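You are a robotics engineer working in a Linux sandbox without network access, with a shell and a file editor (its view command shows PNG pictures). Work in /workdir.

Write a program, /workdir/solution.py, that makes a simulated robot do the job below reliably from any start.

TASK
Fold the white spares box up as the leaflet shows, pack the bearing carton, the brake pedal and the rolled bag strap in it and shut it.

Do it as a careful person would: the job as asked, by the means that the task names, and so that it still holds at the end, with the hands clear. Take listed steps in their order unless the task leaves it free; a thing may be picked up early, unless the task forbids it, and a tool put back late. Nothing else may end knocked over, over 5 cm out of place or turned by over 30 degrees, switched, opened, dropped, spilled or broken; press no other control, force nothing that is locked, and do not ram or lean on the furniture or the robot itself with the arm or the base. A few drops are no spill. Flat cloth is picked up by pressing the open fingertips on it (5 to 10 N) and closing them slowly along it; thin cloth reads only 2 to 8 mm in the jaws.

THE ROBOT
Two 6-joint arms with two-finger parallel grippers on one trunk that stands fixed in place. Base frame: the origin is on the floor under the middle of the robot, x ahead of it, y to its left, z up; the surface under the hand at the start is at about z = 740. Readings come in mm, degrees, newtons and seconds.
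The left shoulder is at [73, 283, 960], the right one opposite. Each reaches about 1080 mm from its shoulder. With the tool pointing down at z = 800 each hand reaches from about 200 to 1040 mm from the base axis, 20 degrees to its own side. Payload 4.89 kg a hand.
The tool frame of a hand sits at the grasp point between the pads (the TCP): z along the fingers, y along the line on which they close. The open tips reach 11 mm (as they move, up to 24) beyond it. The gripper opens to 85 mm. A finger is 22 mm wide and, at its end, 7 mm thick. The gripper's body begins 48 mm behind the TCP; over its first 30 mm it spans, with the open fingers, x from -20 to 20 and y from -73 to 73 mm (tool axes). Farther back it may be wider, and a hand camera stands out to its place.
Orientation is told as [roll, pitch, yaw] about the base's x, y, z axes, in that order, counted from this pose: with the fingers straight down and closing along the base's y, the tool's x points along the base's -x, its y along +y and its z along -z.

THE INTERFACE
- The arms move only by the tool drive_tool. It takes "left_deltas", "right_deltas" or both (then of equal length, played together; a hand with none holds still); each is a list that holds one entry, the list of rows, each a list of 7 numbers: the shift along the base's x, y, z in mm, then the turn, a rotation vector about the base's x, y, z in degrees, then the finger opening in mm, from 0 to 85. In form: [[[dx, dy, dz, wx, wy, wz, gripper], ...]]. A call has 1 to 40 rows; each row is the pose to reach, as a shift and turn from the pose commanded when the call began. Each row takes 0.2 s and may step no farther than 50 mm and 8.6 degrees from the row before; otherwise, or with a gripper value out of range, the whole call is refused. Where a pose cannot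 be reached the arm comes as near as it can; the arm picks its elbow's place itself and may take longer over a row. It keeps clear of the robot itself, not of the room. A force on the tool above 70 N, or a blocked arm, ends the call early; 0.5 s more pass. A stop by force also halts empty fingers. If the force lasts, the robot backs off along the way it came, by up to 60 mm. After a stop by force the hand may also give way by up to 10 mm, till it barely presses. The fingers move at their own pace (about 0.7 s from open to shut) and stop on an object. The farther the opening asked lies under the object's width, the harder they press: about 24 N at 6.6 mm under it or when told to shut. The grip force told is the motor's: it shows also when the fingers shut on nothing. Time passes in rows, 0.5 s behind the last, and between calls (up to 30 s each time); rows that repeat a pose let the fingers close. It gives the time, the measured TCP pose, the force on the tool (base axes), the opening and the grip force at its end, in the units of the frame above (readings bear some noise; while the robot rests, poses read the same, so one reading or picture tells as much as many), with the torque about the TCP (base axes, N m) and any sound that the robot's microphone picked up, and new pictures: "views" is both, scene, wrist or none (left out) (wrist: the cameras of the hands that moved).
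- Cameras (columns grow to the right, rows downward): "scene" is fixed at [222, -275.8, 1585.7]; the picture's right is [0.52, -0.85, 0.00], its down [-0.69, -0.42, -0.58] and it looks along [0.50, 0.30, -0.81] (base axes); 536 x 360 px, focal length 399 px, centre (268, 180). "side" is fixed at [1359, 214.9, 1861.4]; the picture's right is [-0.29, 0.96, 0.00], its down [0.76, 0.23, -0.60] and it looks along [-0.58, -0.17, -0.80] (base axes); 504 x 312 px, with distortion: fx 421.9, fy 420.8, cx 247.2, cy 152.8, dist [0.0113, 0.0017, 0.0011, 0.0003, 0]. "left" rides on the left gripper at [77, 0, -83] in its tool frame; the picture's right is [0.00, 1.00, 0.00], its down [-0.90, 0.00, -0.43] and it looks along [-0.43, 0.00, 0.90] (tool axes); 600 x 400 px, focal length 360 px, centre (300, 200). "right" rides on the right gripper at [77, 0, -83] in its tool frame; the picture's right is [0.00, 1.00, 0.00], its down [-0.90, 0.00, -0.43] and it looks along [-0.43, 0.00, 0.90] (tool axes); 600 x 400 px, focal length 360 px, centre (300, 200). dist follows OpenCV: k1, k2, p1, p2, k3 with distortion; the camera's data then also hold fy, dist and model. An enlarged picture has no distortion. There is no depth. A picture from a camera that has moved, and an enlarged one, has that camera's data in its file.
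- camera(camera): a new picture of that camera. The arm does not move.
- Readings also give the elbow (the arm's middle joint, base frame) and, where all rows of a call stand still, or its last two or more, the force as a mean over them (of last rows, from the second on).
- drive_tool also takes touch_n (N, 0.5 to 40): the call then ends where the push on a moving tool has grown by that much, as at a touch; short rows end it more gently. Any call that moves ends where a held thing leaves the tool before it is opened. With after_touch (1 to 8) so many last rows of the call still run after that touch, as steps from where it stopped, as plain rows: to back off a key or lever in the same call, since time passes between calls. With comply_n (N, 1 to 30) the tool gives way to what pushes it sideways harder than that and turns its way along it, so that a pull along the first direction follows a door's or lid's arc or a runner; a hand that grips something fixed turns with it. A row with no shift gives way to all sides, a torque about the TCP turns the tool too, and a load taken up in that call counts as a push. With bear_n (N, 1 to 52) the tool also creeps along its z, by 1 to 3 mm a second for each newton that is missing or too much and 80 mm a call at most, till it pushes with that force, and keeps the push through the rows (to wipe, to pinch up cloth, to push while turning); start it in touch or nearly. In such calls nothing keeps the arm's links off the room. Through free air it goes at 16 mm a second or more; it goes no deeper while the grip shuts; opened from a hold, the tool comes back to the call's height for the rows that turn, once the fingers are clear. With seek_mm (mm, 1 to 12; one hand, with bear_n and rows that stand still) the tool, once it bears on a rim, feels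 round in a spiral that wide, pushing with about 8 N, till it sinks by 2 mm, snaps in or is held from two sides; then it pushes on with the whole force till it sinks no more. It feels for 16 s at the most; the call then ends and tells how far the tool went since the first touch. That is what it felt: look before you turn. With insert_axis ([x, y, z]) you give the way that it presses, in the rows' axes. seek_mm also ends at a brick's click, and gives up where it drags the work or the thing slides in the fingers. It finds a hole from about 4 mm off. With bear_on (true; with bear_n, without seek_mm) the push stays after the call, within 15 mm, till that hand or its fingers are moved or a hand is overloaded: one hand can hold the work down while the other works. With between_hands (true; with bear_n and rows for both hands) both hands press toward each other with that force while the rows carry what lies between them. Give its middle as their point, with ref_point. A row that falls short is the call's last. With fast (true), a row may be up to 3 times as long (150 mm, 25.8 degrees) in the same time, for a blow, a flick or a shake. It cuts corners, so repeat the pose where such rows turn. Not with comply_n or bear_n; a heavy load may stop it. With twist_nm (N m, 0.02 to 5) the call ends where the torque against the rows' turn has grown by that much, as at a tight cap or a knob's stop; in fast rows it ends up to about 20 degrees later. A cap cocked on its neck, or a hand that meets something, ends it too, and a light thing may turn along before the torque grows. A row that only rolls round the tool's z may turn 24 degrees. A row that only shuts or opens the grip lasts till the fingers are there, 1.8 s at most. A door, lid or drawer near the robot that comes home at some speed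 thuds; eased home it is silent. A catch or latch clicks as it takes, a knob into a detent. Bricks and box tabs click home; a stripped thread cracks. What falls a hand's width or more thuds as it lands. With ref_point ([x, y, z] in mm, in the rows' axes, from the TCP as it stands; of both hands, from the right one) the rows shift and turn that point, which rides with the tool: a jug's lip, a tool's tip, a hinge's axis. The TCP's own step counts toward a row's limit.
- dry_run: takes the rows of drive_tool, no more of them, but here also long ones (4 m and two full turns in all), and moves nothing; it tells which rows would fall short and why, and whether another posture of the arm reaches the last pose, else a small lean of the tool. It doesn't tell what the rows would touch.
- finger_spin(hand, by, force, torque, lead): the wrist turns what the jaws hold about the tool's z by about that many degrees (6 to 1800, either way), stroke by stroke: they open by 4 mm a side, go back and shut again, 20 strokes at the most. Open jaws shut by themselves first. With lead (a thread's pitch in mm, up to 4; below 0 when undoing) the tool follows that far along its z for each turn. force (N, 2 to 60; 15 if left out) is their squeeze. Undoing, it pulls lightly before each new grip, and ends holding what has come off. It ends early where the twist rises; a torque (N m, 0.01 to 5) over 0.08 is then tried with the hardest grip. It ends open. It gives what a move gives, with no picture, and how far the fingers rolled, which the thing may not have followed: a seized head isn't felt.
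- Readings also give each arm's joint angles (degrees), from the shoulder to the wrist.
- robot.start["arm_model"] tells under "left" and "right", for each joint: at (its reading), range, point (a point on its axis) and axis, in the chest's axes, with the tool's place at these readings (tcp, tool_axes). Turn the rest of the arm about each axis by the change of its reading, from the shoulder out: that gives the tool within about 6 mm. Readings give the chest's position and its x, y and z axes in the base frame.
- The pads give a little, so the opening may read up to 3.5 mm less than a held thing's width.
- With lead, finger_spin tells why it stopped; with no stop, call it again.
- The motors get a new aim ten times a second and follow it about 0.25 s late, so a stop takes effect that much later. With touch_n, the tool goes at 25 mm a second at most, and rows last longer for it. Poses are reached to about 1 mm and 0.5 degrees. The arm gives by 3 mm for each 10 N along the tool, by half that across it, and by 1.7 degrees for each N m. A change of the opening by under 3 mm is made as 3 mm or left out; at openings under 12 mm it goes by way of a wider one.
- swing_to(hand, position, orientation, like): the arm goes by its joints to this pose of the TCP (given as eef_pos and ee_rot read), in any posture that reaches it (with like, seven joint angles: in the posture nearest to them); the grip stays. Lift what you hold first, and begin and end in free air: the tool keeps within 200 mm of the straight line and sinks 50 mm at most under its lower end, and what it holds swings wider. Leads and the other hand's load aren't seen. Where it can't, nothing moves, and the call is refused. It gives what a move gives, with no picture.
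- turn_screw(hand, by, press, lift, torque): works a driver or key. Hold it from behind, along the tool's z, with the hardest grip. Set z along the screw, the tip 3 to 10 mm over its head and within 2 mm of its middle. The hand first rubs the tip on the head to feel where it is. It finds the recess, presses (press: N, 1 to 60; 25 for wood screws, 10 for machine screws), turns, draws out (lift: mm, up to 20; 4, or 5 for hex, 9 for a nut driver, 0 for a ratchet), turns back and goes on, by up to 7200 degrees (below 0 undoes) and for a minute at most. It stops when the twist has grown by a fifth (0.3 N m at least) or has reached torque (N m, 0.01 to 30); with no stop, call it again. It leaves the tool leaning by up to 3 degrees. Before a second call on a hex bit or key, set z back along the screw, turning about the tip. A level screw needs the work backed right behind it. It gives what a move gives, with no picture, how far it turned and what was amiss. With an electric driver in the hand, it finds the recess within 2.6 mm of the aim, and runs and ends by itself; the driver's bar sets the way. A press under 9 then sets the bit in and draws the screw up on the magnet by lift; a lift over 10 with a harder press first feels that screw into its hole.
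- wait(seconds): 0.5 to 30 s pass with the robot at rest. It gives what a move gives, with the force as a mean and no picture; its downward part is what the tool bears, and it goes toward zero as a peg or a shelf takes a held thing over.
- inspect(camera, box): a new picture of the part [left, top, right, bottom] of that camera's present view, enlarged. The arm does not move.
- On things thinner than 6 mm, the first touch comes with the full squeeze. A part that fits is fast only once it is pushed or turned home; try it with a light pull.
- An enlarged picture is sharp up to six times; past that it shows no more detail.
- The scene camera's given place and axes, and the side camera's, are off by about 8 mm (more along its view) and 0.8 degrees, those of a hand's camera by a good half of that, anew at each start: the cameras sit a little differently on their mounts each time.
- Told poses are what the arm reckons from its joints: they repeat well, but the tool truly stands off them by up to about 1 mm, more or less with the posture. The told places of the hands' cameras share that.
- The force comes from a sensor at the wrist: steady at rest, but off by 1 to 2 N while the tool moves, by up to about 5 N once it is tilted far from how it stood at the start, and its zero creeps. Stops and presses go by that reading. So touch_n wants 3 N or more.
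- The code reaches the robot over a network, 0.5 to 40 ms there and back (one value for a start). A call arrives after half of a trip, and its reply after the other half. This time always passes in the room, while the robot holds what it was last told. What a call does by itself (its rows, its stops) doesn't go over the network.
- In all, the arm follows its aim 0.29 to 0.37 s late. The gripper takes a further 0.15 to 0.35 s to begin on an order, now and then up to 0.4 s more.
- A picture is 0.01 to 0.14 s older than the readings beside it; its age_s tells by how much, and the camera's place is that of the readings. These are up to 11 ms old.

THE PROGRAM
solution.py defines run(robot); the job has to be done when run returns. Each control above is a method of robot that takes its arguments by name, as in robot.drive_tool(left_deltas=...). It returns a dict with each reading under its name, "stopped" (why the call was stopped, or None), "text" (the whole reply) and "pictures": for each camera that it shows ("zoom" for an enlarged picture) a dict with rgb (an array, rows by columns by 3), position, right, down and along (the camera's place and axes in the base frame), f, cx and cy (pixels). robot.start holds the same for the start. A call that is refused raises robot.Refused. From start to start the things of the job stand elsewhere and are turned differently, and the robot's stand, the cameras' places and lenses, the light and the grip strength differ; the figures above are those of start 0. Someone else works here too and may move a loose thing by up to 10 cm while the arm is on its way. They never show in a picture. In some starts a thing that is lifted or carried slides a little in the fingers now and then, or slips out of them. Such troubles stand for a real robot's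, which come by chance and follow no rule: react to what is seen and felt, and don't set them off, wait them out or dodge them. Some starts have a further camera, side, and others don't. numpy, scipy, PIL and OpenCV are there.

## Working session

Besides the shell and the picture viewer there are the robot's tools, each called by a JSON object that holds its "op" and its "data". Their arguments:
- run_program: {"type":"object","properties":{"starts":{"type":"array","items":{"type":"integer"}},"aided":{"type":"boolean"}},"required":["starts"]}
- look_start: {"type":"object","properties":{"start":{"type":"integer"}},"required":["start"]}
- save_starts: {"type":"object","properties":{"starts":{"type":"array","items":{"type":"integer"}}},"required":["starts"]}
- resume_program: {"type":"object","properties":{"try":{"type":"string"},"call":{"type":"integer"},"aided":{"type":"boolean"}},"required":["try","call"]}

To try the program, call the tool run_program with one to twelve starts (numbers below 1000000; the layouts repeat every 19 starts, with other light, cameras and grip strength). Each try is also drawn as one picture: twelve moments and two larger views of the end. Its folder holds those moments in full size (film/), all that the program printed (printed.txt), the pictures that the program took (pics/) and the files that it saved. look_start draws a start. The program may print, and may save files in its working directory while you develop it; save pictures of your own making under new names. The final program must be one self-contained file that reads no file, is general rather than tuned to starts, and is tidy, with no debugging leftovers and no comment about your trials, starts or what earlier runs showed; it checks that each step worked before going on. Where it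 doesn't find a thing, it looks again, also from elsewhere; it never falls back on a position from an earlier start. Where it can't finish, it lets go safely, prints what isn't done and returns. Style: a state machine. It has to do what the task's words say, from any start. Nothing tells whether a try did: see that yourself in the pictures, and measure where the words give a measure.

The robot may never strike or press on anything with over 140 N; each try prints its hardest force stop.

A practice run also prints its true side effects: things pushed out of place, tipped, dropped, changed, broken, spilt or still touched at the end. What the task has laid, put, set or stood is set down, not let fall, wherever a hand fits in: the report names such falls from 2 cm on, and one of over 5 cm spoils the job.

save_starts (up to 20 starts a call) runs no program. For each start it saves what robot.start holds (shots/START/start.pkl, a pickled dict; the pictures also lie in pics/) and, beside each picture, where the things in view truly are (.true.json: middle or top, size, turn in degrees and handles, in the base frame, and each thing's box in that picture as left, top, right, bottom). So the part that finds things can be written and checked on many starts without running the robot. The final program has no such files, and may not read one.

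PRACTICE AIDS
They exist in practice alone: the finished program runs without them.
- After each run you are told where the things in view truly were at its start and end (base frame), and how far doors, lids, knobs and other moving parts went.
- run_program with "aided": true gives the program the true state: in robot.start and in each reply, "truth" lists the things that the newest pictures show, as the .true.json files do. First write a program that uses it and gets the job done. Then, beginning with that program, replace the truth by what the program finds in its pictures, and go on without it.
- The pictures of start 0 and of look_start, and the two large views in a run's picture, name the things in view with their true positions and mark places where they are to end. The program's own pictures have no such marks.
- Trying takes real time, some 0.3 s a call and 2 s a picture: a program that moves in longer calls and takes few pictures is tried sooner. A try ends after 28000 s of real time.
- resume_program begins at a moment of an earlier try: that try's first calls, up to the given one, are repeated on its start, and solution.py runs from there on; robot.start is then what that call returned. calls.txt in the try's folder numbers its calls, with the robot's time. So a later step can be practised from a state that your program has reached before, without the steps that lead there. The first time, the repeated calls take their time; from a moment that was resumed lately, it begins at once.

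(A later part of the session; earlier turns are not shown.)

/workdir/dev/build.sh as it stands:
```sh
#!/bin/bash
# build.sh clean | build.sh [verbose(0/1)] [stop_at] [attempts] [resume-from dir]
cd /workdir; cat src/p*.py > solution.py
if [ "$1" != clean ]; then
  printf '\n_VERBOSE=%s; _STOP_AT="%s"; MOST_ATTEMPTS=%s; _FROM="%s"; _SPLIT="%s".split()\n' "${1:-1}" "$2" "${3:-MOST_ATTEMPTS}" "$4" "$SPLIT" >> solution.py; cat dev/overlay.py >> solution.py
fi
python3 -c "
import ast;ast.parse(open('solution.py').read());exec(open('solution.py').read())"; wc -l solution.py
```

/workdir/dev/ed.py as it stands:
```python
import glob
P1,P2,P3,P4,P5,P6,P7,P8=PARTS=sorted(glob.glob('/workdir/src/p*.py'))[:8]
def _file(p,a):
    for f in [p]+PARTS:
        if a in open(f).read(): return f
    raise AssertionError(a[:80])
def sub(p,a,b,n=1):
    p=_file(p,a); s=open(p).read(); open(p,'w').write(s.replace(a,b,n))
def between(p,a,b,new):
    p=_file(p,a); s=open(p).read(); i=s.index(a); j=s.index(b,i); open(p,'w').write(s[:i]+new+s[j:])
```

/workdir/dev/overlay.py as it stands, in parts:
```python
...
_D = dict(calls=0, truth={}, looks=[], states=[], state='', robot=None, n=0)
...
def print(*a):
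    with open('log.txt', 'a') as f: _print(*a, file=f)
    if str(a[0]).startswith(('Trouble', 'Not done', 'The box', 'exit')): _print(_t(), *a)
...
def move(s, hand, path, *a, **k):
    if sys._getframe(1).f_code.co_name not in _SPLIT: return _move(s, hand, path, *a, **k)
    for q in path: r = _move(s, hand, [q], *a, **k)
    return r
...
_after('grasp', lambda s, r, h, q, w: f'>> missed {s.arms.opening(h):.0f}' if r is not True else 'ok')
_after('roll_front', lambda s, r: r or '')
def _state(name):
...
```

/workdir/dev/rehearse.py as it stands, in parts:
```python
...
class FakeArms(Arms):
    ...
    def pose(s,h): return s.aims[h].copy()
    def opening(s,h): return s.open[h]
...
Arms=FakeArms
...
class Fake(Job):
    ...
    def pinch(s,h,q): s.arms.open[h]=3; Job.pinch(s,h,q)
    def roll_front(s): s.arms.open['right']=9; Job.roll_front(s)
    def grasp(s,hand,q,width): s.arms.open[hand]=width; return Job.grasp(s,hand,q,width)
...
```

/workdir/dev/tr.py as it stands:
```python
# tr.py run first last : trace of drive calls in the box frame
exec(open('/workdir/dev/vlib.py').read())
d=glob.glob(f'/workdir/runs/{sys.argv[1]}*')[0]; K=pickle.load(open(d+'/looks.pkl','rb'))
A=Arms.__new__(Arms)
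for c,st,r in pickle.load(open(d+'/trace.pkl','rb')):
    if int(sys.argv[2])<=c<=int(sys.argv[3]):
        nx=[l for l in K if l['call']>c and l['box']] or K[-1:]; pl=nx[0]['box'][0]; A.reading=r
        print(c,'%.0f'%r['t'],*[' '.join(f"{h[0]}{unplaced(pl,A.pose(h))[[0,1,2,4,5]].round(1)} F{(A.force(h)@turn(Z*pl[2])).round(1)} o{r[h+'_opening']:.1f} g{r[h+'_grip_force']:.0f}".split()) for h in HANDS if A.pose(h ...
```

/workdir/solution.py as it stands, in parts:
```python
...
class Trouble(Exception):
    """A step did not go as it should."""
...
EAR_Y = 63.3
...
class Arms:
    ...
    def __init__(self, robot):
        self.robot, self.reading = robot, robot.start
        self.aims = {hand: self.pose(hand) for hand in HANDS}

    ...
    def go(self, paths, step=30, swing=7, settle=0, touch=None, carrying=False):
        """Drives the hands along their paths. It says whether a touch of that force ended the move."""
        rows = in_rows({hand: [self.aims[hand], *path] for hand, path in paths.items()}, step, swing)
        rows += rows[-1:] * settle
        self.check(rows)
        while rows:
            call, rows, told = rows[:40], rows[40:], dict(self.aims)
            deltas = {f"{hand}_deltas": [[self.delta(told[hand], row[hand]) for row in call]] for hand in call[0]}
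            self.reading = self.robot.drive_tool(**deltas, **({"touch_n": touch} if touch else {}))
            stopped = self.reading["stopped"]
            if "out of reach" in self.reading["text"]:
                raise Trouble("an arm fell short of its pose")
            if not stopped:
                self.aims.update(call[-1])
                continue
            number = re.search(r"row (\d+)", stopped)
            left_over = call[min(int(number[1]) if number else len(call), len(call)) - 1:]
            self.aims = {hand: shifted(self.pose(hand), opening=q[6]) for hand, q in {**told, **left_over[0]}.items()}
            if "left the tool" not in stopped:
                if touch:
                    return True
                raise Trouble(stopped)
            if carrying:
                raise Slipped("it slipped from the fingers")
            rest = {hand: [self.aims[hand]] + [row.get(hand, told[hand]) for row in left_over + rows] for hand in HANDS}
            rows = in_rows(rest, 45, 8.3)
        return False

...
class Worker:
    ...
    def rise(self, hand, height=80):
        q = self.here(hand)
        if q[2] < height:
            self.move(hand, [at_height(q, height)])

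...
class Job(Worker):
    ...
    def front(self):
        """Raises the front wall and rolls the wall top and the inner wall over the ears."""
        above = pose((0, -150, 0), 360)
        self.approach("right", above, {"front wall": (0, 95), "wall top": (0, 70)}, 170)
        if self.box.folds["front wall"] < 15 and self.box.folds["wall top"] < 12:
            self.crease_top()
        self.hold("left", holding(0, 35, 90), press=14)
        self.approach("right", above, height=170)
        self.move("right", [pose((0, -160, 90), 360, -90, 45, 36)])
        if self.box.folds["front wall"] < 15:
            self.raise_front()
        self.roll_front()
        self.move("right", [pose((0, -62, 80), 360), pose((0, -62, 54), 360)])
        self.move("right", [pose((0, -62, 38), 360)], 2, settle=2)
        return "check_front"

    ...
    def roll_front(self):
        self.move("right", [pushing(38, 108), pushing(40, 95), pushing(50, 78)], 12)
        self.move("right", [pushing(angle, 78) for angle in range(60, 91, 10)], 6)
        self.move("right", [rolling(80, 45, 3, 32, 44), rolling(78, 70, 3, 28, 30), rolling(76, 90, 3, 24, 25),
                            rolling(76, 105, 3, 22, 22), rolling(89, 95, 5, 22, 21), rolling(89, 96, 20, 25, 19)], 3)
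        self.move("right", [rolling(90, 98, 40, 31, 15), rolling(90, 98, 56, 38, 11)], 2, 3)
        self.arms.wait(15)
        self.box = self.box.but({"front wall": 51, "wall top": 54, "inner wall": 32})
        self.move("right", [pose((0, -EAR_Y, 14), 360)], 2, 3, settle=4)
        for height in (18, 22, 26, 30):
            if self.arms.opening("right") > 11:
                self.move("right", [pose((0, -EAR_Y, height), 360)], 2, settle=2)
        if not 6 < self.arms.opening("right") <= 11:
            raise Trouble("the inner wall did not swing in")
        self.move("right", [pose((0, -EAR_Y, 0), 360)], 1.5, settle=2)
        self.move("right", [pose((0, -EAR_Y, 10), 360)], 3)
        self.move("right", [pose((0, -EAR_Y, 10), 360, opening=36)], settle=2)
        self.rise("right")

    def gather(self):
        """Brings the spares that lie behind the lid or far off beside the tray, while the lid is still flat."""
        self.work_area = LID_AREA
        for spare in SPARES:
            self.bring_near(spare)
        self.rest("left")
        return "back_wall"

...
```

```bash
cd /workdir && grep "=====" runs/045_start28/log.txt; cat tmp/hook_drop.py; python3 dev/tr.py 045_start28 196 232 r | cut -c1-200
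```

```text
[43 71] ===== survey -> first_side cpu9
[96 212] ===== first_side -> slide cpu4
[108 236] ===== slide -> second_side cpu1
[135 320] ===== second_side -> ears cpu1
[177 416] ===== ears -> front cpu3
[228 539] ===== front -> check_front cpu4
[235 556] ===== check_front -> gather cpu1
[249 586] ===== gather -> back_wall cpu1
[269 645] ===== back_wall -> wings_and_flap cpu2
[330 813] ===== wings_and_flap -> stand_up cpu2
[342 840] ===== stand_up -> pack cpu1
[390 934] ===== pack -> shut cpu2
[420 1007] ===== shut -> check_shut cpu2
[428 1039] ===== check_shut -> done cpu3
_go = Arms.go
def go(s, paths, *a, **k):
    if k.get('carrying') and not k.get('touch') and _D['state'] == 'pack' and _D['n'] == 0:
        _D['n'] = 1; (h, p), = paths.items(); p = p[:-1]
        _go(s, {h: p}, *a, **k); print(_t(), 'drop at', p[-1]); _go(s, {h: [shifted(p[-1], opening=50)]}, settle=2); _go(s, {h: [p[-1]]})
        raise Slipped('test drop')
    return _go(s, paths, *a, **k)
Arms.go = go
196 451 r[ -0.6 -140.8 41.1 0. -17.8] F[ 0.2 -4.8 0.7] o0.0 g29  fw3 iw12 lfe79 ls86 rfe80 rs87 wt49
197 452 r[ -0.4 -144.1 52.2 0. -18. ] F[ 0.1 0.4 -1.2] o0.0 g29  lfe79 ls86 rfe80 rs87 wt20
198 455  lfe79 ls86 rfe80 rs87 wt20
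199 458  lfe79 ls86 rfe80 rs87 wt20
202 461  lfe79 ls86 rfe80 rs87 wt20
203 464 stopped in row 14 (left hand): lfe79 ls86 rfe80 rs87 wt20
204 466  lfe79 ls86 rfe80 rs87 wt20
205 467  lfe79 ls86 rfe80 rs87 wt20
206 469  lfe79 ls86 rfe80 rs87 wt20
209 472 r[ -0.7 -160.5 89.9 0.1 -45. ] F[0.2 0.3 0. ] o36.4 g0  lfe79 ls86 rfe80 rs87 wt20
210 473 r[ -0.4 -163.8 51.4 0.2 -45.1] F[-0.3 -0.3 -0.1] o36.4 g0  lfe79 ls86 rfe80 rs87 wt20
211 475 r[ -0.7 -139.4 17.6 0.2 -45. ] F[ 0.4 -0.5 0.1] o36.4 g0  lfe79 ls86 rfe80 rs87 wt20
212 482 r[ -0.4 -26.3 73.5 0.1 -21. ] F[ 0.6 -0.9 2.9] o36.9 g0  fw83 iw10 lfe88 ls84 rfe89 rs85 wt53
214 492 r[ 0. -136.6 88.6 0.2 -45. ] F[-0.3 -0.2 -0.5] o36.4 g0  fw46 lfe81 ls84 rfe82 rs85 wt29
215 494 r[ -0.5 -128.6 44.6 0.2 -49.8] F[ 0.8 -0.4 -1.1] o39.5 g0  fw46 lfe81 ls84 rfe82 rs85 wt29
216 497 r[ -0.2 -78.9 62.9 0.2 -49.8] F[-0.4 -1.8 -0.5] o39.5 g0  fw78 lfe87 ls83 rfe88 rs84 wt33
217 503 r[ -0.4 -52.7 29.6 0.2 -27.9] F[1.1 2. 3.3] o35.1 g3  fw90 iw11 lfe90 ls90 rfe90 rs90 wt97
218 505 r[ -0.4 -55.2 14.9 -0.1 0.6] F[0.5 1. 4.9] o26.8 g2  fw90 iw51 lfe90 ls90 rfe90 rs90 wt98
220 523 r[ -0.2 -60.4 15.3 0. -1.3] F[0.5 8.2 0.8] o17.9 g29  fw88 iw81 lfe90 ls90 rfe90 rs90 wt84
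221 526 r[ -0.1 -64.4 16.2 -0. 0.1] F[-0.2 -2.5 -4.1] o9.1 g29  fw90 iw108 lfe90 ls90 rfe90 rs90 wt72
222 529 r[ -0.4 -64.3 15.1 -0.2 0.3] F[ 0.7 -12.6 37.1] o9.1 g30  fw90 iw100 lfe90 ls90 rfe90 rs90 wt80
223 530 r[ -0.4 -64.3 15.1 -0.1 0.1] F[-0.8 -5.3 13.6] o9.1 g29  fw90 iw100 lfe90 ls90 rfe90 rs90 wt81
224 533 r[ -0.1 -64.3 14.8 -0.1 0.1] F[0.9 0.7 0. ] o36.4 g0  fw89 iw98 lfe90 ls90 rfe90 rs90 wt81
225 534 r[ -0.2 -63.7 79.7 -0.1 -0. ] F[0.5 0.6 0.2] o36.4 g0  fw89 iw98 lfe90 ls90 rfe90 rs90 wt81
226 535 r[ -0.1 -62.4 53.7 -0.1 -0. ] F[-0.2 1. -0.3] o0.0 g26  fw89 iw98 lfe90 ls90 rfe90 rs90 wt81
227 538 r[ 0.1 -61. 47.5 -0.2 -0.1] F[ 1.2 -3.9 21.4] o0.0 g26  fw91 iw89 lfe90 ls90 rfe90 rs90 wt90
229 540 r[ 0.4 -62.4 80.1 -0.1 -0. ] F[ 0. 0.7 -0.9] o0.0 g26  fw89 iw88 lfe90 ls90 rfe90 rs90 wt91
230 545  fw89 iw88 lfe90 ls90 rfe90 rs90 wt91
231 551  ls90 rfe90 wt91
232 554  fw89 iw88 lfe90 ls90 rfe90 wt91
```

View /workdir/runs/045_start28/film.png

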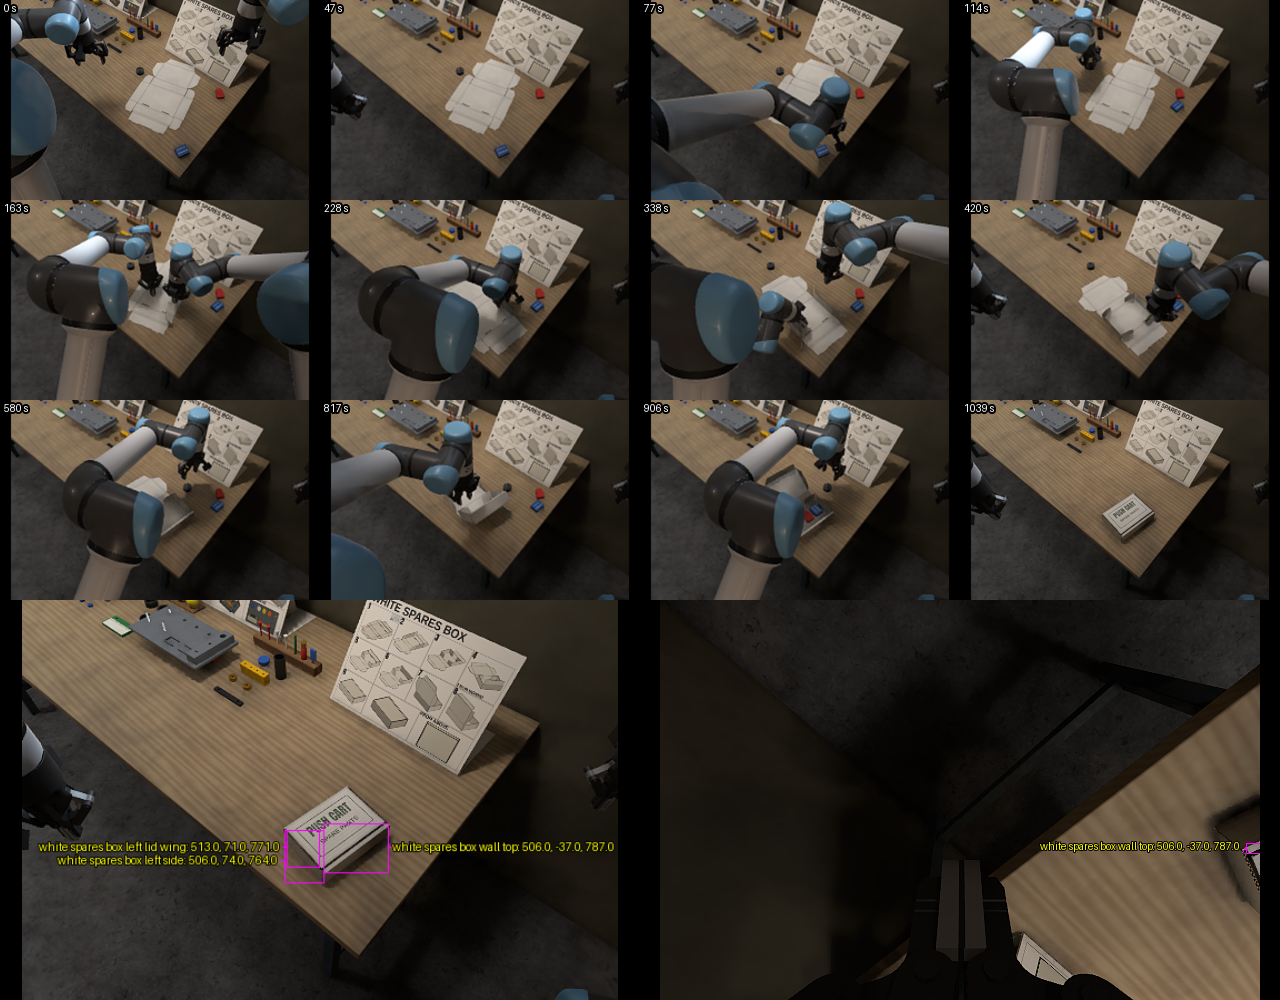

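```bash
cd /workdir && python3 - <<'E'
import pickle,glob,collections,re
c=collections.Counter(); keys=set()
for f in glob.glob('runs/04[1-5]*/trace.pkl'):
    for n,st,r in pickle.load(open(f,'rb')):
        keys|=set(r)
        for ln in r['text'].split('\n'):
            if re.search('click|thud|heard|hear|micro|crack|snap',ln): c[st,ln[:100]]+=1
print(keys); print(c.most_common(20))
T=pickle.load(open('runs/045_start28/trace.pkl','rb'))
print([r['text'][:900] for n,st,r in T if n==222])
E
```

```text
{'stopped in row 5 (right hand)', 'stopped', 'left_opening', 'stopped in row 2 (right hand)', 'left_grip_force', 'right_ee_rot', 'chest axes', 'stopped in row 18 (left hand)', 'stopped in row 3 (right hand)', 'stopped in row 4 (right hand)', 'stopped in row 6 (right hand)', 'left_ee_rot', 'stopped in row 9 (right hand)', 'stopped in row 7 (left hand)', 'right_grip_force', 'folds', 'chest position', 'stopped in row 17 (right hand)', 'stopped in row 20 (left hand)', 'stopped in row 19 (left hand)', 'right_eef_pos', 'stopped in row 14 (right hand)', 'left_ft_force', 'left_moment', 'right_elbow', 'right_mean force', 'stopped in row 6 (left hand)', 'stopped in row 7 (right hand)', 'stopped in row 19 (right hand)', 'left_joint angles', 'left_elbow', 'heard', 'right_ft_force', 'left_eef_pos', 'right_joint angles', "right joints allow a turn about the tool's z of", 'stopped in row 10 (right hand)', 'stopped in row 8 (right hand)', 'stopped in row 11 (left hand)', 'stopped in row 8 (left hand)', 'stopped in row 14 (left hand)', 'right_opening', 'left_mean force', 'stopped in row 9 (left hand)', 'text', "left joints allow a turn about the tool's z of", 'right_moment', 't'}
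[(('front', 'heard: click, click'), 23)]
["t: 529.1\nleft_eef_pos: [599.7, 25.8, 768.4]\nleft_ee_rot: [0.9, -27.9, -146.1]\nleft_ft_force: [3.0, -0.7, 28.9]\nleft_mean force: [2.95, -0.88, 28.67]\nleft_moment: [-0.11, 0.2, -0.03]\nleft_opening: 0.0\nleft_grip_force: 25.8\nleft_joint angles: [16.6, 45.1, 0.0, 84.1, 111.2, 68.3, -132.8]\nleft_elbow: [345.9, 327.9, 1260.1]\nright_eef_pos: [512.3, -36.1, 778.9]\nright_ee_rot: [0.3, 0.2, 124.3]\nright_ft_force: [-10.0, -7.7, 37.1]\nright_mean force: [-10.15, -7.95, 37.23]\nright_moment: [-0.19, 0.56, 0.03]\nright_opening: 9.1\nright_grip_force: 29.9\nright_joint angles: [27.3, 32.2, 0.0, 107.4, 139.2, 90.2, -97.1]\nright_elbow: [257.9, -310.1, 1320.1]\nright joints allow a turn about the tool's z of: [270.0, -70.0]\nchest position: [-1.2, -0.2, 959.9]\nchest axes: [[1.0, 0.0, 0.0014], [0.0, 1.0, 0.0002], [-0.0014, -0.0002, 1.0]]\nheard: click, click"]
```

```bash
cd /workdir && cat > tmp/e.py <<'E'
exec(open('/workdir/dev/ed.py').read())
sub(P5,'''        self.robot, self.reading = robot, robot.start
''','''        self.robot, self.reading, self.clicks = robot, robot.start, 0
''')
sub(P5,'''            stopped = self.reading["stopped"]
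''','''            self.clicks += self.reading["text"].count("click")
            stopped = self.reading["stopped"]
''')
between(P8,'''        self.roll_front()
        self.move("right", [pose((0, -62, 80)''','''        return "check_front"''','''        self.roll_front()
        self.lock_front()
''')
between(P8,'''        self.move("right", [pose((0, -EAR_Y, 14), 360)], 2, 3, settle=4)''','    def gather','''
    def lock_front(self):
        """Pinches the inner wall against the front wall and pushes it down until its tabs click into their slots."""
        def astride_wall(height, opening=0):
            return pose((0, -EAR_Y, height), 360, opening=opening)

        self.arms.clicks = 0
        self.move("right", [astride_wall(14)], 2, 3, settle=4)
        for height in (18, 22, 26, 30):
            if self.arms.opening("right") > 11:
                self.move("right", [astride_wall(height)], 2, settle=2)
        if not 6 < self.arms.opening("right") <= 11:
            raise Trouble("the inner wall did not swing in")
        for path in ((0,), (26, 0), (30, -4)):
            if self.arms.clicks < 2:
                self.move("right", [astride_wall(height) for height in path], 1.5, settle=2)
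        self.move("right", [astride_wall(10)], 3)
        self.move("right", [astride_wall(10, 36)], settle=2)
        self.rise("right")
        self.move("right", [pose((0, -62, 80), 360), pose((0, -62, 54), 360)])
        self.move("right", [pose((0, -62, 38), 360)], 2, settle=2)

''')
E
python3 tmp/e.py; sed -i "s/    def roll_front(s): s.arms.open\['right'\]=9; Job.roll_front(s)/    def lock_front(s): s.arms.open['right']=9; Job.lock_front(s)/" dev/rehearse.py
sed -i "s|^_after('roll_front', lambda s, r: r or '')|_after('lock_front', lambda s, r: f'{s.arms.clicks} clicks {r or \"\"}' + ' >>' * (s.arms.clicks != 2))|" dev/overlay.py
cat > dev/hook_faults.py <<'E'

# aborts the first attempt at each state before a random move
_go = Arms.go
_F = dict(state=None, left=-1, seen=set(), rng=None)
_COUNTS = dict(first_side=36, slide=7, second_side=20, ears=30, front=40, gather=8, back_wall=14, wings_and_flap=45, stand_up=7, pack=30, shut=24)
def go(s, paths, *a, **k):
    if _F['rng'] is None: _F['rng'] = np.random.default_rng(int(abs(s.robot.start['left_eef_pos'][0] * 10 + s.robot.start['right_eef_pos'][1] * 1000)))
    st = _D['state']
    if st != _F['state']:
        _F['state'] = st; _F['left'] = -1
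        if st in _COUNTS and st not in _F['seen']: _F['seen'].add(st); _F['left'] = int(_F['rng'].integers(_COUNTS[st] // 3, _COUNTS[st]))
    _F['left'] -= 1
    if _F['left'] == -1:
        f = sys._getframe(1); w = []
        while f.f_code.co_name != 'run': w += [f'{f.f_code.co_name}:{f.f_lineno}'] * (f.f_code.co_name not in ('g', 'move')); f = f.f_back
        raise Trouble('FAULT ' + ' '.join(w))
    return _go(s, paths, *a, **k)
Arms.go = go
E
dev/build.sh 1 "" 4; cat dev/hook_faults.py >> solution.py; python3 dev/rehearse.py 3 | cut -c1-150
```

```text
1865 solution.py
3 [ 567.    8. -114.] [550.  10.] t844 cpu13 R16@pack:338 G14@shut:371 T4@first_side:64 pL(568,-232)h29 sL(652,-256)h20 pL(553,11)h60 cL(582,-29)h59 s
```

{"op": "run_program", "data": {"starts": [29,30,32], "aided": true}}

```text
start 29: the program ran to its end; ended at 1012 s after 455 calls; force stops 0; side effects: spares lid is still touched; picture: runs/046_start29/film.png
truly, at the start (base frame, mm): white spares box middle [694.0, 29.0, 742.0], turned -157.0 degrees; bearing carton middle [552.0, -160.0, 749.0], turned 98.0 degrees; white spares box inside top [695.0, 28.0, 743.0], turned -157.0 degrees; brake pedal middle [460.0, -19.0, 748.0], turned 26.0 degrees; rolled bag strap middle [931.0, 73.0, 749.0], turned -11.0 degrees; white spares box inner wall middle [639.0, 158.0, 742.0], turned to 0.0 degrees (shut 90.0, open 0.0); white spares box wall top middle [649.0, 135.0, 742.0], turned to 0.0 degrees (shut 90.0, open 0.0); white spares box front wall middle [659.0, 111.0, 742.0], turned to -0.1 degrees (shut 90.0, open 0.0); white spares box left front ear middle [763.0, 159.0, 742.0], turned to -0.0 degrees (shut 90.0, open 0.0); white spares box right lid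 wing middle [668.0, -173.0, 742.0], turned to 0.0 degrees (shut 90.0, open 0.0); white spares box right front ear middle [553.0, 69.0, 742.0], turned to -0.0 degrees (shut 90.0, open 0.0); white spares box right back ear middle [624.0, -97.0, 742.0], turned to 0.0 degrees (shut 90.0, open 0.0); white spares box left side middle [799.0, 74.0, 742.0], turned to -0.0 degrees (shut 90.0, open 0.0); white spares box lid flap middle [794.0, -203.0, 742.0], turned to -0.0 degrees (shut 90.0, open 0.0); white spares box lid middle [763.0, -130.0, 742.0], turned to 0.1 degrees (shut 90.0, open 0.0); white spares box right side middle [589.0, -16.0, 742.0], turned to -0.0 degrees (shut 90.0, open 0.0)
truly, at the end (base frame, mm): white spares box middle [598.0, -11.0, 742.0], turned -55.0 degrees; bearing carton middle [736.0, -136.0, 749.0], turned 125.0 degrees; white spares box inside top [599.0, -10.0, 743.0], turned -55.0 degrees; brake pedal middle [701.0, -317.0, 748.0], turned 34.0 degrees; rolled bag strap middle [807.0, -182.0, 749.0], turned -7.0 degrees; white spares box lid middle [740.0, 88.0, 741.0], turned to 0.1 degrees (shut 90.0, open 0.0); white spares box right lid wing middle [801.0, 4.0, 741.0], turned to 0.3 degrees (shut 90.0, open 0.0); white spares box left side middle [545.0, 64.0, 764.0], turned to 90.2 degrees (shut 90.0, open 0.0); white spares box left front ear middle [510.0, 4.0, 764.0], turned to 89.6 degrees (shut 90.0, open 0.0); white spares box lid flap middle [805.0, 133.0, 741.0], turned to 0.2 degrees (shut 90.0, open 0.0); white spares box back wall middle [671.0, 40.0, 741.0], turned to -0.1 degrees (shut 90.0, open 0.0); white spares box wall top middle [545.0, -47.0, 786.0], turned to 93.9 degrees (shut 90.0, open 0.0); white spares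 box inner wall middle [549.0, -45.0, 764.0], turned to 85.2 degrees (shut 90.0, open 0.0); white spares box right back ear middle [690.0, -27.0, 764.0], turned to 83.3 degrees (shut 90.0, open 0.0); white spares box front wall middle [543.0, -49.0, 764.0], turned to 89.4 degrees (shut 90.0, open 0.0); white spares box left back ear middle [615.0, 82.0, 764.0], turned to 79.3 degrees (shut 90.0, open 0.0)
truly, parts that move: white spares box inner wall turns from 90 (shut) to 0 (open) degrees: 0 at the start, -0.3 to 109 on the way, 85.2 at the end; white spares box wall top turns from 90 (shut) to 0 (open) degrees: 0 at the start, 0 to 97.9 on the way, 93.9 at the end; white spares box front wall turns from 90 (shut) to 0 (open) degrees: -0.1 at the start, -0.1 to 90.7 on the way, 89.4 at the end; white spares box left front ear turns from 90 (shut) to 0 (open) degrees: -0 at the start, -68.5 to 153.9 on the way, 89.6 at the end; white spares box right lid wing turns from 90 (shut) to 0 (open) degrees: 0 at the start, 0 to 0.3 on the way, 0.3 at the end; white spares box right front ear turns from 90 (shut) to 0 (open) degrees: -0 at the start, -64.7 to 155.3 on the way, 89.6 at the end; white spares box right back ear turns from 90 (shut) to 0 (open) degrees: 0 at the start, -64.7 to 156 on the way, 83.3 at the end; white spares box left side turns from 90 (shut) to 0 (open) degrees: -0 at the start, -0 to 157.5 on the way, 90.2 at the end
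[82 141] Trouble while folding the sides: FAULT travel:1068 rest:1073 clear:1358 first_side:1375.
[132 278] Trouble while folding the second side: FAULT travel:1068 locate:1106 locate:1801 approach:1116 slide:1412.
[170 355] Trouble while folding the second side: FAULT lift_edge:1171 fold:1212 second_side:1430.
[246 542] Trouble while folding the ears: FAULT turn_ear:1453 ears:1444.
[341 752] Trouble while folding the front wall: FAULT lock_front:1539 front:1470.
[399 902] Trouble while bringing the spares near: FAULT grasp:1255 carry:1247 park:1292 bring_near:1554 gather:1545.
[453 1008] Trouble while folding the back wall: FAULT back_wall:1565.
[455 1012] Trouble while folding the back wall: an arm fell short of its pose.
[455 1012] Trouble while folding the back wall: the arms would meet.
[455 1012] Trouble while folding the back wall: the arms would meet.
[455 1012] Trouble while letting go: the arms would meet.
[455 1012] Not done: folding the back wall and all that follows.

start 30: the program ran to its end; ended at 979 s after 430 calls; force stops 0; side effects: none; picture: runs/046_start30/film.png
truly, at the start (base frame, mm): white spares box middle [655.0, 122.0, 741.0], turned -111.0 degrees; bearing carton middle [536.0, -26.0, 749.0], turned -139.0 degrees; white spares box inside top [656.0, 122.0, 743.0], turned -111.0 degrees; brake pedal middle [690.0, -127.0, 748.0], turned 92.0 degrees; rolled bag strap middle [870.0, 278.0, 749.0], turned -140.0 degrees; white spares box right side middle [614.0, 16.0, 741.0], turned to 0.0 degrees (shut 90.0, open 0.0); white spares box right back ear middle [697.0, -16.0, 741.0], turned to 0.0 degrees (shut 90.0, open 0.0); white spares box right front ear middle [528.0, 49.0, 741.0], turned to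 -0.0 degrees (shut 90.0, open 0.0); white spares box right lid wing middle [782.0, -37.0, 741.0], turned to 0.0 degrees (shut 90.0, open 0.0); white spares box left front ear middle [610.0, 262.0, 741.0], turned to -0.0 degrees (shut 90.0, open 0.0); white spares box back wall middle [738.0, 90.0, 741.0], turned to -0.0 degrees (shut 90.0, open 0.0); white spares box left side middle [695.0, 229.0, 741.0], turned to 0.0 degrees (shut 90.0, open 0.0); white spares box front wall middle [571.0, 154.0, 741.0], turned to -0.0 degrees (shut 90.0, open 0.0); box leaflet middle [932.0, -224.0, 873.0], turned -122.0 degrees; white spares box lid middle [817.0, 61.0, 741.0], turned to -0.0 degrees (shut 90.0, open 0.0); white spares box inner wall middle [523.0, 172.0, 741.0], turned to 0.0 degrees (shut 90.0, open 0.0)
truly, at the end (base frame, mm): white spares box middle [571.0, 9.0, 742.0], turned -55.0 degrees; bearing carton middle [701.0, -232.0, 749.0], turned -55.0 degrees; white spares box inside top [572.0, 10.0, 743.0], turned -55.0 degrees; brake pedal middle [711.0, -149.0, 748.0], turned 35.0 degrees; rolled bag strap middle [870.0, 278.0, 749.0], turned -140.0 degrees; white spares box left back ear middle [587.0, 104.0, 766.0], turned to 80.0 degrees (shut 90.0, open 0.0); white spares box back wall middle [644.0, 61.0, 742.0], turned to 0.0 degrees (shut 90.0, open 0.0); white spares box right back ear middle [665.0, -7.0, 765.0], turned to 80.0 degrees (shut 90.0, open 0.0); white spares box right front ear middle [552.0, -83.0, 765.0], turned to 78.5 degrees (shut 90.0, open 0.0); white spares box left front ear middle [478.0, 23.0, 766.0], turned to 80.0 degrees (shut 90.0, open 0.0); white spares box front wall middle [498.0, -42.0, 742.0], turned to 0.3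 degrees (shut 90.0, open 0.0); white spares box left side middle [517.0, 85.0, 764.0], turned to 86.0 degrees (shut 90.0, open 0.0); white spares box wall top middle [477.0, -57.0, 742.0], turned to -0.0 degrees (shut 90.0, open 0.0); white spares box right side middle [624.0, -66.0, 764.0], turned to 87.4 degrees (shut 90.0, open 0.0); white spares box inner wall middle [456.0, -72.0, 742.0], turned to -0.0 degrees (shut 90.0, open 0.0); white spares box lid middle [713.0, 109.0, 742.0], turned to -0.0 degrees (shut 90.0, open 0.0)
truly, parts that move: white spares box right side turns from 90 (shut) to 0 (open) degrees: 0 at the start, 0 to 157.5 on the way, 87.4 at the end; white spares box right back ear turns from 90 (shut) to 0 (open) degrees: 0 at the start, -68.4 to 155 on the way, 80 at the end; white spares box right front ear turns from 90 (shut) to 0 (open) degrees: -0 at the start, -68.4 to 151.7 on the way, 78.5 at the end; white spares box right lid wing turns from 90 (shut) to 0 (open) degrees: 0 at the start, 0 to 0 on the way, 0 at the end; white spares box left front ear turns from 90 (shut) to 0 (open) degrees: -0 at the start, -64.8 to 154.9 on the way, 80 at the end; white spares box back wall turns from 90 (shut) to 0 (open) degrees: -0 at the start, -0.4 to 0.2 on the way, 0 at the end; white spares box left side turns from 90 (shut) to 0 (open) degrees: 0 at the start, 0 to 156.3 on the way, 86 at the end; white spares box front wall turns from 90 (shut) to 0 (open) degrees: -0 at the start, -0 to 1.1 on the way, 0.3 at the end
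[73 136] Trouble while folding the sides: FAULT hold:1159 first_side:1376.
[125 271] Trouble while folding the second side: FAULT travel:1068 rest:1073 clear:1358 slide:1415.
[163 350] Trouble while folding the second side: FAULT lift_edge:1179 fold:1212 second_side:1430.
[230 516] Trouble while folding the ears: FAULT hold:1161 hold_for_side:1425 ears:1436.
[297 652] Trouble while folding the front wall: FAULT lift_edge:1188 crease_top:1495 front:1463.
[356 790] Trouble while folding the front wall: the inner wall did not swing in.
[392 883] Trouble while folding the front wall: the inner wall did not swing in.
[428 976] Trouble while folding the front wall: the inner wall did not swing in.
[430 979] Not done: folding the front wall and all that follows.

start 32: the program ran to its end; ended at 1575 s after 711 calls; force stops 0; side effects: none; picture: runs/046_start32/film.png
truly, at the start (base frame, mm): white spares box middle [696.0, 3.0, 741.0], turned -168.0 degrees; bearing carton middle [657.0, -181.0, 752.0], turned -138.0 degrees; white spares box inside top [697.0, 2.0, 743.0], turned -168.0 degrees; brake pedal middle [568.0, -145.0, 748.0], turned -93.0 degrees; rolled bag strap middle [1020.0, -20.0, 749.0], turned 166.0 degrees; white spares box inner wall middle [667.0, 141.0, 741.0], turned to -0.0 degrees (shut 90.0, open 0.0); white spares box wall top middle [672.0, 116.0, 741.0], turned to -0.0 degrees (shut 90.0, open 0.0); white spares box front wall middle [678.0, 91.0, 741.0], turned to -0.0 degrees (shut 90.0, open 0.0); white spares box right lid wing middle [631.0, -190.0, 741.0], turned to 0.0 degrees (shut 90.0, open 0.0); white spares box right front ear middle [566.0, 70.0, 741.0], turned to 0.0 degrees (shut 90.0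, open 0.0); white spares box lid flap middle [749.0, -244.0, 741.0], turned to 0.0 degrees (shut 90.0, open 0.0); white spares box lid middle [732.0, -166.0, 741.0], turned to 0.0 degrees (shut 90.0, open 0.0); white spares box left front ear middle [789.0, 117.0, 742.0], turned to -0.0 degrees (shut 90.0, open 0.0); white spares box right back ear middle [603.0, -107.0, 741.0], turned to 0.0 degrees (shut 90.0, open 0.0); white spares box right side middle [585.0, -20.0, 741.0], turned to 0.0 degrees (shut 90.0, open 0.0); white spares box back wall middle [715.0, -84.0, 741.0], turned to -0.0 degrees (shut 90.0, open 0.0)
truly, at the end (base frame, mm): white spares box middle [569.0, -63.0, 741.0], turned -53.0 degrees; bearing carton middle [603.0, -99.0, 752.0], turned -143.0 degrees; white spares box inside top [571.0, -62.0, 743.0], turned -53.0 degrees; brake pedal middle [575.0, -60.0, 751.0], turned -144.0 degrees; rolled bag strap middle [543.0, -20.0, 752.0], turned 173.0 degrees; white spares box wall top middle [518.0, -101.0, 787.0], turned to 86.6 degrees (shut 90.0, open 0.0); white spares box lid flap middle [525.0, -96.0, 783.0], turned to 90.8 degrees (shut 90.0, open 0.0); white spares box lid middle [576.0, -58.0, 794.0], turned to 86.5 degrees (shut 90.0, open 0.0); white spares box front wall middle [516.0, -103.0, 764.0], turned to 89.3 degrees (shut 90.0, open 0.0); white spares box inner wall middle [521.0, -99.0, 765.0], turned to 92.5 degrees (shut 90.0, open 0.0); white spares box left front ear middle [481.0, -51.0, 764.0], turned to 89.6 degrees (shut 90.0, open 0.0); white spares box right front ear middle [556.0, -152.0, 764.0], turned to 89.6 degrees (shut 90.0, open 0.0); white spares box left lid wing middle [521.0, 7.0, 778.0],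 turned to 98.5 degrees (shut 90.0, open 0.0); white spares box right lid wing middle [623.0, -129.0, 778.0], turned to 97.6 degrees (shut 90.0, open 0.0); white spares box left side middle [514.0, 10.0, 764.0], turned to 89.7 degrees (shut 90.0, open 0.0); white spares box right side middle [624.0, -137.0, 764.0], turned to 89.1 degrees (shut 90.0, open 0.0)
truly, parts that move: white spares box inner wall turns from 90 (shut) to 0 (open) degrees: -0 at the start, -1.1 to 109 on the way, 92.5 at the end; white spares box wall top turns from 90 (shut) to 0 (open) degrees: -0 at the start, -0 to 98.4 on the way, 86.6 at the end; white spares box front wall turns from 90 (shut) to 0 (open) degrees: -0 at the start, -0 to 90.8 on the way, 89.3 at the end; white spares box right lid wing turns from 90 (shut) to 0 (open) degrees: 0 at the start, 0 to 163.8 on the way, 97.6 at the end; white spares box right front ear turns from 90 (shut) to 0 (open) degrees: 0 at the start, -68.1 to 152.5 on the way, 89.6 at the end; white spares box lid flap turns from 90 (shut) to 0 (open) degrees: 0 at the start, 0 to 102 on the way, 90.8 at the end; white spares box lid turns from 90 (shut) to 0 (open) degrees: 0 at the start, -0.3 to 86.5 on the way, 86.5 at the end; white spares box left front ear turns from 90 (shut) to 0 (open) degrees: -0 at the start, -63 to 152.5 on the way, 89.6 at the end
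[63 110] Trouble while folding the sides: FAULT take:1269 carry:1248 park:1292 clear:1356 first_side:1375.
[127 279] Trouble while folding the second side: FAULT slide:1411.
[172 369] Trouble while folding the second side: FAULT bend:1196 fold:1213 second_side:1430.
[228 522] Trouble while folding the ears: FAULT travel:1068 locate:1106 locate:1801 approach:1116 hold:1158 hold_for_side:1425 ears:1436.
[342 780] Trouble while bringing the spares near: FAULT take:1269 carry:1248 park:1292 bring_near:1554 gather:1545.
[388 888] Trouble while folding the back wall: FAULT back_wall:1569.
[439 1018] Trouble while folding the lid's wings and flap: FAULT lift_edge:1186 fold:1212 wings_and_flap:1583.
[515 1199] Trouble while standing the box on its base: FAULT stand_up:1597.
[559 1282] Trouble while packing the spares: FAULT take:1274 carry:1248 pack_one:1630 pack:1614.
[637 1438] Trouble while shutting the lid: FAULT lower_lid:1673 shut:1666.
[662 1487] Trouble while shutting the lid: the box is not as expected.
[686 1530] Trouble while shutting the lid: the box is not as expected.
[710 1573] Trouble while shutting the lid: the box is not as expected.
[711 1576] Not done: shutting the lid and all that follows.
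```

```bash
cd /workdir; tail -12 runs/046_start29/log.txt | cut -c1-190; python3 dev/tr.py 046_start29 448 456 | cut -c1-200; echo; sed -n '/ears -> front/,$p' runs/046_start30/log.txt | cut -c1-150 | head -24; python3 - <<'E'
import pickle
T=pickle.load(open('/workdir/runs/046_start29/trace.pkl','rb'))
print([ln for ln in T[-1][2]['text'].split('\n') if 'reach' in ln or 'eef' in ln or 'rot' in ln or 'joint' in ln])
E
```

```text
[439 975] take l rolled bag strap [929.  90. 745. 125.  -9.  12.] -> [ 809. -185.  745.  125.] now [ 807.3 -184.5    5. ] 
[441 981] ===== gather -> back_wall cpu1
[444 989] loc#79 r s1.00 [-0.3  0.  -0.1]  | true d[-0.3  0.6] yaw+0.4 iw85 lbe79 ls90 rbe83 rs90 wt94
[448 996] hold r F[ 0.1 -3.1 31.9] at[ 0.2  0.2 -0.3]
[451 1003] loc#80 l s0.87 [-0.2 -0.9  0.1]  | true d[-0.4  2.1] yaw+0.2 lbe79 lfe90 ls90 rbe83 rs90 wt94
Trouble while folding the back wall: FAULT back_wall:1565.
[455 1012] >> left hand out of reach, approached as far as the arm can: row 6 (row 6: the arm would meet the other arm; short by 12.0 mm and 0.0 degrees)
Trouble while folding the back wall: an arm fell short of its pose.
Trouble while folding the back wall: the arms would meet.
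Trouble while folding the back wall: the arms would meet.
Trouble while letting go: the arms would meet.
Not done: folding the back wall and all that follows.
448 996 r[ 30.2 186.2 6.4 27.8 -0.5] F[ 0.1 -3.1 31.9] o0.0 g14  iw85 ls90 rfe90 rs90
449 1002 r[ 30.2 186.2 6.4 27.8 -0.4] F[ 0.7 -3.4 32.2] o0.0 g14  lfe90 ls90 rs90 wt94
452 1006 l[-91.2 3.6 22.2 0.2 -44.9] F[-0.3 -0.9 -1.2] o37.3 g0 r[ 30.2 186.2 6.5 27.9 -0.5] F[ 0.4 -3.1 32.2] o0.0 g14  fw89 iw85 lfe90 ls90 wt94
453 1008 l[-91. 3.9 22.5 0.2 -45. ] F[-0.5 0.1 -1. ] o2.9 g19 r[ 30.2 186.2 6.4 27.8 -0.5] F[ 0.1 -3.1 32. ] o0.0 g13  fw89 iw85 lfe90 ls90 wt94
454 1010 l[-91.2 3.4 22. 0.2 -45. ] F[-0.5 -0.5 -1.1] o36.0 g0 r[ 30.2 186.2 6.5 27.9 -0.5] F[ 0.3 -2.7 32. ] o0.0 g14  fw89 iw85 lfe90 ls90 wt94
455 1012 l[-91.6 -17.8 81. 0.2 -45. ] F[-0.1 -0.7 -1.9] o36.0 g0 r[ 30.2 186.2 6.5 27.9 -0.5] F[ 0.6 -3.4 31.6] o0.0 g14  fw89 iw85 lfe90 ls90 wt94

[278 618] ===== ears -> front cpu5
[281 623] loc#56 r s0.88 [-4.  -2.7 -0.2]  | true d[-0.4  3.2] yaw+0.3 lbe80 lfe80 ls86 rbe80 rfe79 rs88
[285 634] loc#57 l s0.98 [2.1 2.1 0. ]  | true d[0.1 0.3] yaw+0.2 lbe80 lfe80 ls86 rbe80 rfe79 rs88
[289 641] hold l F[-3.9 -2.3 42.6] at[ 0.6  0.2 -0.4]
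[292 644] loc#58 r s0.78 [-2.1 -2.1  0. ]  | true d[-0.9  2.4] yaw+0.2 lbe80 lfe80 ls86 rbe80 rfe79 rs88
[297 652] lift_edge r wall top TROUBLE level -1.2
Trouble while folding the front wall: FAULT lift_edge:1188 crease_top:1495 front:1463.
[313 686] ===== recover -> None cpu3
[316 691] loc#63 r s0.87 [-0.5 -0.9 -0. ] fw3 | true d[-1.   2.4] yaw-0.2 lbe80 lfe80 ls86 rbe80 rfe79 rs88
[320 700] loc#64 l s0.83 [1.6 2.4 0.2]  | true d[-0.  -0.2] yaw-0.4 lbe80 lfe80 ls86 rbe80 rfe79 rs88
[324 707] hold l F[-5.4 -2.9 43.4] at[-2.9 -2.5  0.1]
[327 710] loc#65 r s0.77 [-0.9 -2.  -0.1]  | true d[0.3 1.9] yaw-0.3 lbe80 lfe80 ls86 rbe80 rfe79 rs88
[333 721] lift_edge r wall top True level -1.2
[337 726] loc#66 l s0.96 [ 0.3  2.5 -0.1]  | true d[ 0.8 -0. ] yaw-0.2 lbe80 lfe80 ls86 rbe80 rfe79 rs88
[341 734] hold l F[-1.  -1.4 31.3] at[ 0.  -0.8  0.4]
[344 737] loc#67 r s0.86 [-1.2 -2.5 -0.2]  | true d[-0.6  2.4] yaw+0.0 lbe80 lfe80 ls86 rbe80 rfe79 rs88
[356 790] lock_front 0 clicks TROUBLE >>
Trouble while folding the front wall: the inner wall did not swing in.
[372 824] ===== recover -> None cpu4
[375 830] loc#72 r s0.75 [-1.5 -2.5  0.1] fw89 wt55 | true d[-0.1  3.1] yaw-0.0 lbe80 lfe80 ls86 rbe80 rfe79 rs87
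[378 838] loc#73 l s0.66 [1.9 2.  0.2]  | true d[0.5 0.4] yaw-0.2 lbe80 lfe80 ls86 rbe80 rfe79 rs87
[382 845] hold l F[-1.2 -1.2 30.6] at[-1.5 -2.2  0.3]
[385 848] loc#74 r s0.77 [-0.6 -1.9 -0.5]  | true d[-0.8  2. ] yaw+0.3 lbe80 lfe80 ls86 rbe80 rfe79 rs87
[392 883] lock_front 0 clicks TROUBLE >>
['left_eef_pos: [516.1, 44.0, 837.8]', 'left_ee_rot: [0.0, 45.0, -145.1]', 'left_joint angles: [42.6, 33.9, 0.0, 112.2, 158.2, 133.6, -107.3]', 'left hand out of reach, approached as far as the arm can: row 6 (row 6: the arm would meet the other arm; short by 12.0 mm and 0.0 degrees)', 'right_eef_pos: [773.2, 60.1, 767.5]', 'right_ee_rot: [-0.6, -27.9, 124.9]', 'right_joint angles: [17.6, 66.5, 0.0, 43.6, 101.6, 63.3, -109.2]', "left joints allow a turn about the tool's z of: [60.0, -280.0]"]
```

```bash
cd /workdir && python3 dev/tr.py 046_start30 293 298 r | cut -c1-130; echo; python3 dev/tr.py 046_start30 328 334 r | cut -c1-130; echo; python3 dev/tr.py 045_start28 190 197 r | cut -c1-130; python3 - <<'E'
import pickle,glob,re
# wall-top angle reached while creasing, and the preload felt
for f in sorted(glob.glob('/workdir/runs/04[1-6]*/trace.pkl')):
    T=[x for x in pickle.load(open(f,'rb')) if x[1]=='front']
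    w=[(i,re.search(r'wt(\d+)',r['folds'])) for i,(n,s,r) in enumerate(T)]
    w=[(i,int(m[1])) for i,m in w if m and int(m[1])>12]
    if w:
        i=w[0][0]; import numpy as np
        print(f.split('/')[-2][4:],w[0][1],w[1][1],'F',[round(float(np.hypot(*T[k][2]['right_ft_force'][:2])),1) for k in range(i-3,i+1)],re.findall(r'wt\d+|iw\d+',T[i-1][2]['folds']),end=' | ')
E
```

```text
293 647 r[ -0.4 -175.1 5.3 -0.1 -0.1] F[ 0.6 -0.2 -1.3] o0.0 g27  lfe80 ls86 rfe79 rs88
294 648 r[ -0.3 -175.7 -2.1 -0.1 -0.1] F[-0.1 -0.5 -1.5] o0.0 g27  lfe80 ls86 rfe79 rs88
295 650 r[ -0.2 -165.4 -2. -0.2 0.3] F[ 0.8 -6.8 -0.7] o0.0 g27  lfe80 ls86 rfe79 rs88
296 651 r[ -0.2 -165.2 -2. -0.2 0.6] F[ 2.5 -12.8 1.8] o0.0 g28  lfe80 ls86 rfe79 rs88
297 652 r[ -0.1 -165.1 1.7 -0.2 0.7] F[ 2.8 -11.7 -2.2] o0.0 g27  lfe80 ls86 rfe79 rs88
298 654 r[ -0.3 -160.1 2.5 -0.1 -0.1] F[ 0.3 -0.7 -1.5] o0.0 g27  lfe80 ls86 rfe79 rs88

328 712 r[ -0.4 -175.3 5.5 0.1 -0.2] F[ 0.3 0.5 -0.6] o0.0 g30  lfe80 ls86 rfe79 rs88
329 714 r[ -0.1 -175. -2.9 0.1 -0.2] F[ 0.7 -0.2 -0.9] o0.0 g29  lfe80 ls86 rfe79 rs88
330 716 r[ -0.9 -170.5 -3.6 0.2 0.9] F[ 1.7 -18.9 -0.1] o0.0 g28  lfe80 ls86 rfe79 rs88
331 717 r[ -1. -169.9 1.7 0.2 0.8] F[ 0.5 -17.5 0. ] o0.0 g29  iw4 lfe80 ls86 rfe79 rs88 wt4
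332 720 r[ -0. -140.4 43.9 0. -18. ] F[-0.1 -0.9 -0.9] o0.0 g29  lfe80 ls86 rfe79 rs88
333 721 r[ -0.9 -145.7 54.4 0. -18. ] F[-0.2 -0.7 -1.6] o0.0 g29  lfe80 ls86 rfe79 rs88
334 723  lfe80 ls86 rfe79 rs88

192 444 r[ -0.3 -175.3 5.9 -0.1 -0.2] F[-0.2 0.1 -1.1] o0.0 g29  lfe79 ls86 rfe81 rs87
193 445 r[ -0. -175.1 0.1 -0.1 -0.2] F[-0.6 -1. 6.3] o0.0 g29  lfe79 ls86 rfe81 rs87
194 447 r[ -0.4 -167.6 0.3 -0.1 0.5] F[ 0.9 -12.7 8.7] o0.0 g29  lfe79 ls86 rfe81 rs87
195 448 r[ -0.5 -167.3 2.3 -0.1 0.5] F[ 0.6 -9.1 -1.1] o0.0 g29  lfe79 ls86 rfe81 rs87
196 451 r[ -0.6 -140.8 41.1 0. -17.8] F[ 0.2 -4.8 0.7] o0.0 g29  fw3 iw12 lfe79 ls86 rfe80 rs87 wt49
197 452 r[ -0.4 -144.1 52.2 0. -18. ] F[ 0.1 0.4 -1.2] o0.0 g29  lfe79 ls86 rfe80 rs87 wt20
start10 47 19 F [7.7, 12.6, 8.9, 3.9] [] | start11 44 18 F [9.9, 15.9, 15.8, 5.9] [] | start6 44 17 F [11.7, 13.5, 12.5, 6.6] [] | start7 44 17 F [0.5, 12.3, 10.5, 5.4] [] | start8 46 19 F [10.3, 17.3, 13.0, 6.5] [] | start9 48 19 F [10.9, 14.0, 12.0, 7.0] [] | start14 46 18 F [6.8, 14.8, 15.4, 5.9] ['iw2', 'wt2'] | start15 49 20 F [1.8, 14.1, 11.6, 7.0] [] | start16 46 19 F [10.1, 14.2, 10.5, 5.8] [] | start17 43 17 F [10.2, 14.0, 12.8, 5.0] ['wt2'] | start18 45 18 F [6.2, 13.1, 12.4, 4.4] ['iw2', 'wt3'] | start12 45 18 F [8.9, 15.0, 11.5, 9.3] [] | start19 46 18 F [10.7, 13.8, 9.8, 10.1] [] | start20 46 18 F [10.4, 17.0, 14.2, 4.9] [] | start21 47 19 F [10.8, 13.7, 13.0, 8.0] [] | start22 44 18 F [2.3, 12.9, 10.3, 6.1] [] | start24 46 18 F [8.6, 15.2, 11.9, 9.1] [] | start21 47 19 F [3.1, 11.7, 8.9, 5.3] [] | start23 46 18 F [9.6, 15.0, 11.3, 10.2] [] | start25 46 18 F [10.1, 13.1, 12.5, 5.1] ['iw2', 'wt2'] | start26 45 18 F [8.6, 15.1, 13.8, 5.8] ['iw2', 'wt2'] | start27 46 19 F [6.6, 14.9, 11.4, 5.2] [] | start28 49 20 F [1.2, 12.7, 9.1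, 4.8] [] | start29 48 20 F [12.8, 15.4, 11.3, 5.3] [] | start32 46 18 F [8.6, 15.0, 14.4, 6.4] ['wt2'] | 
```

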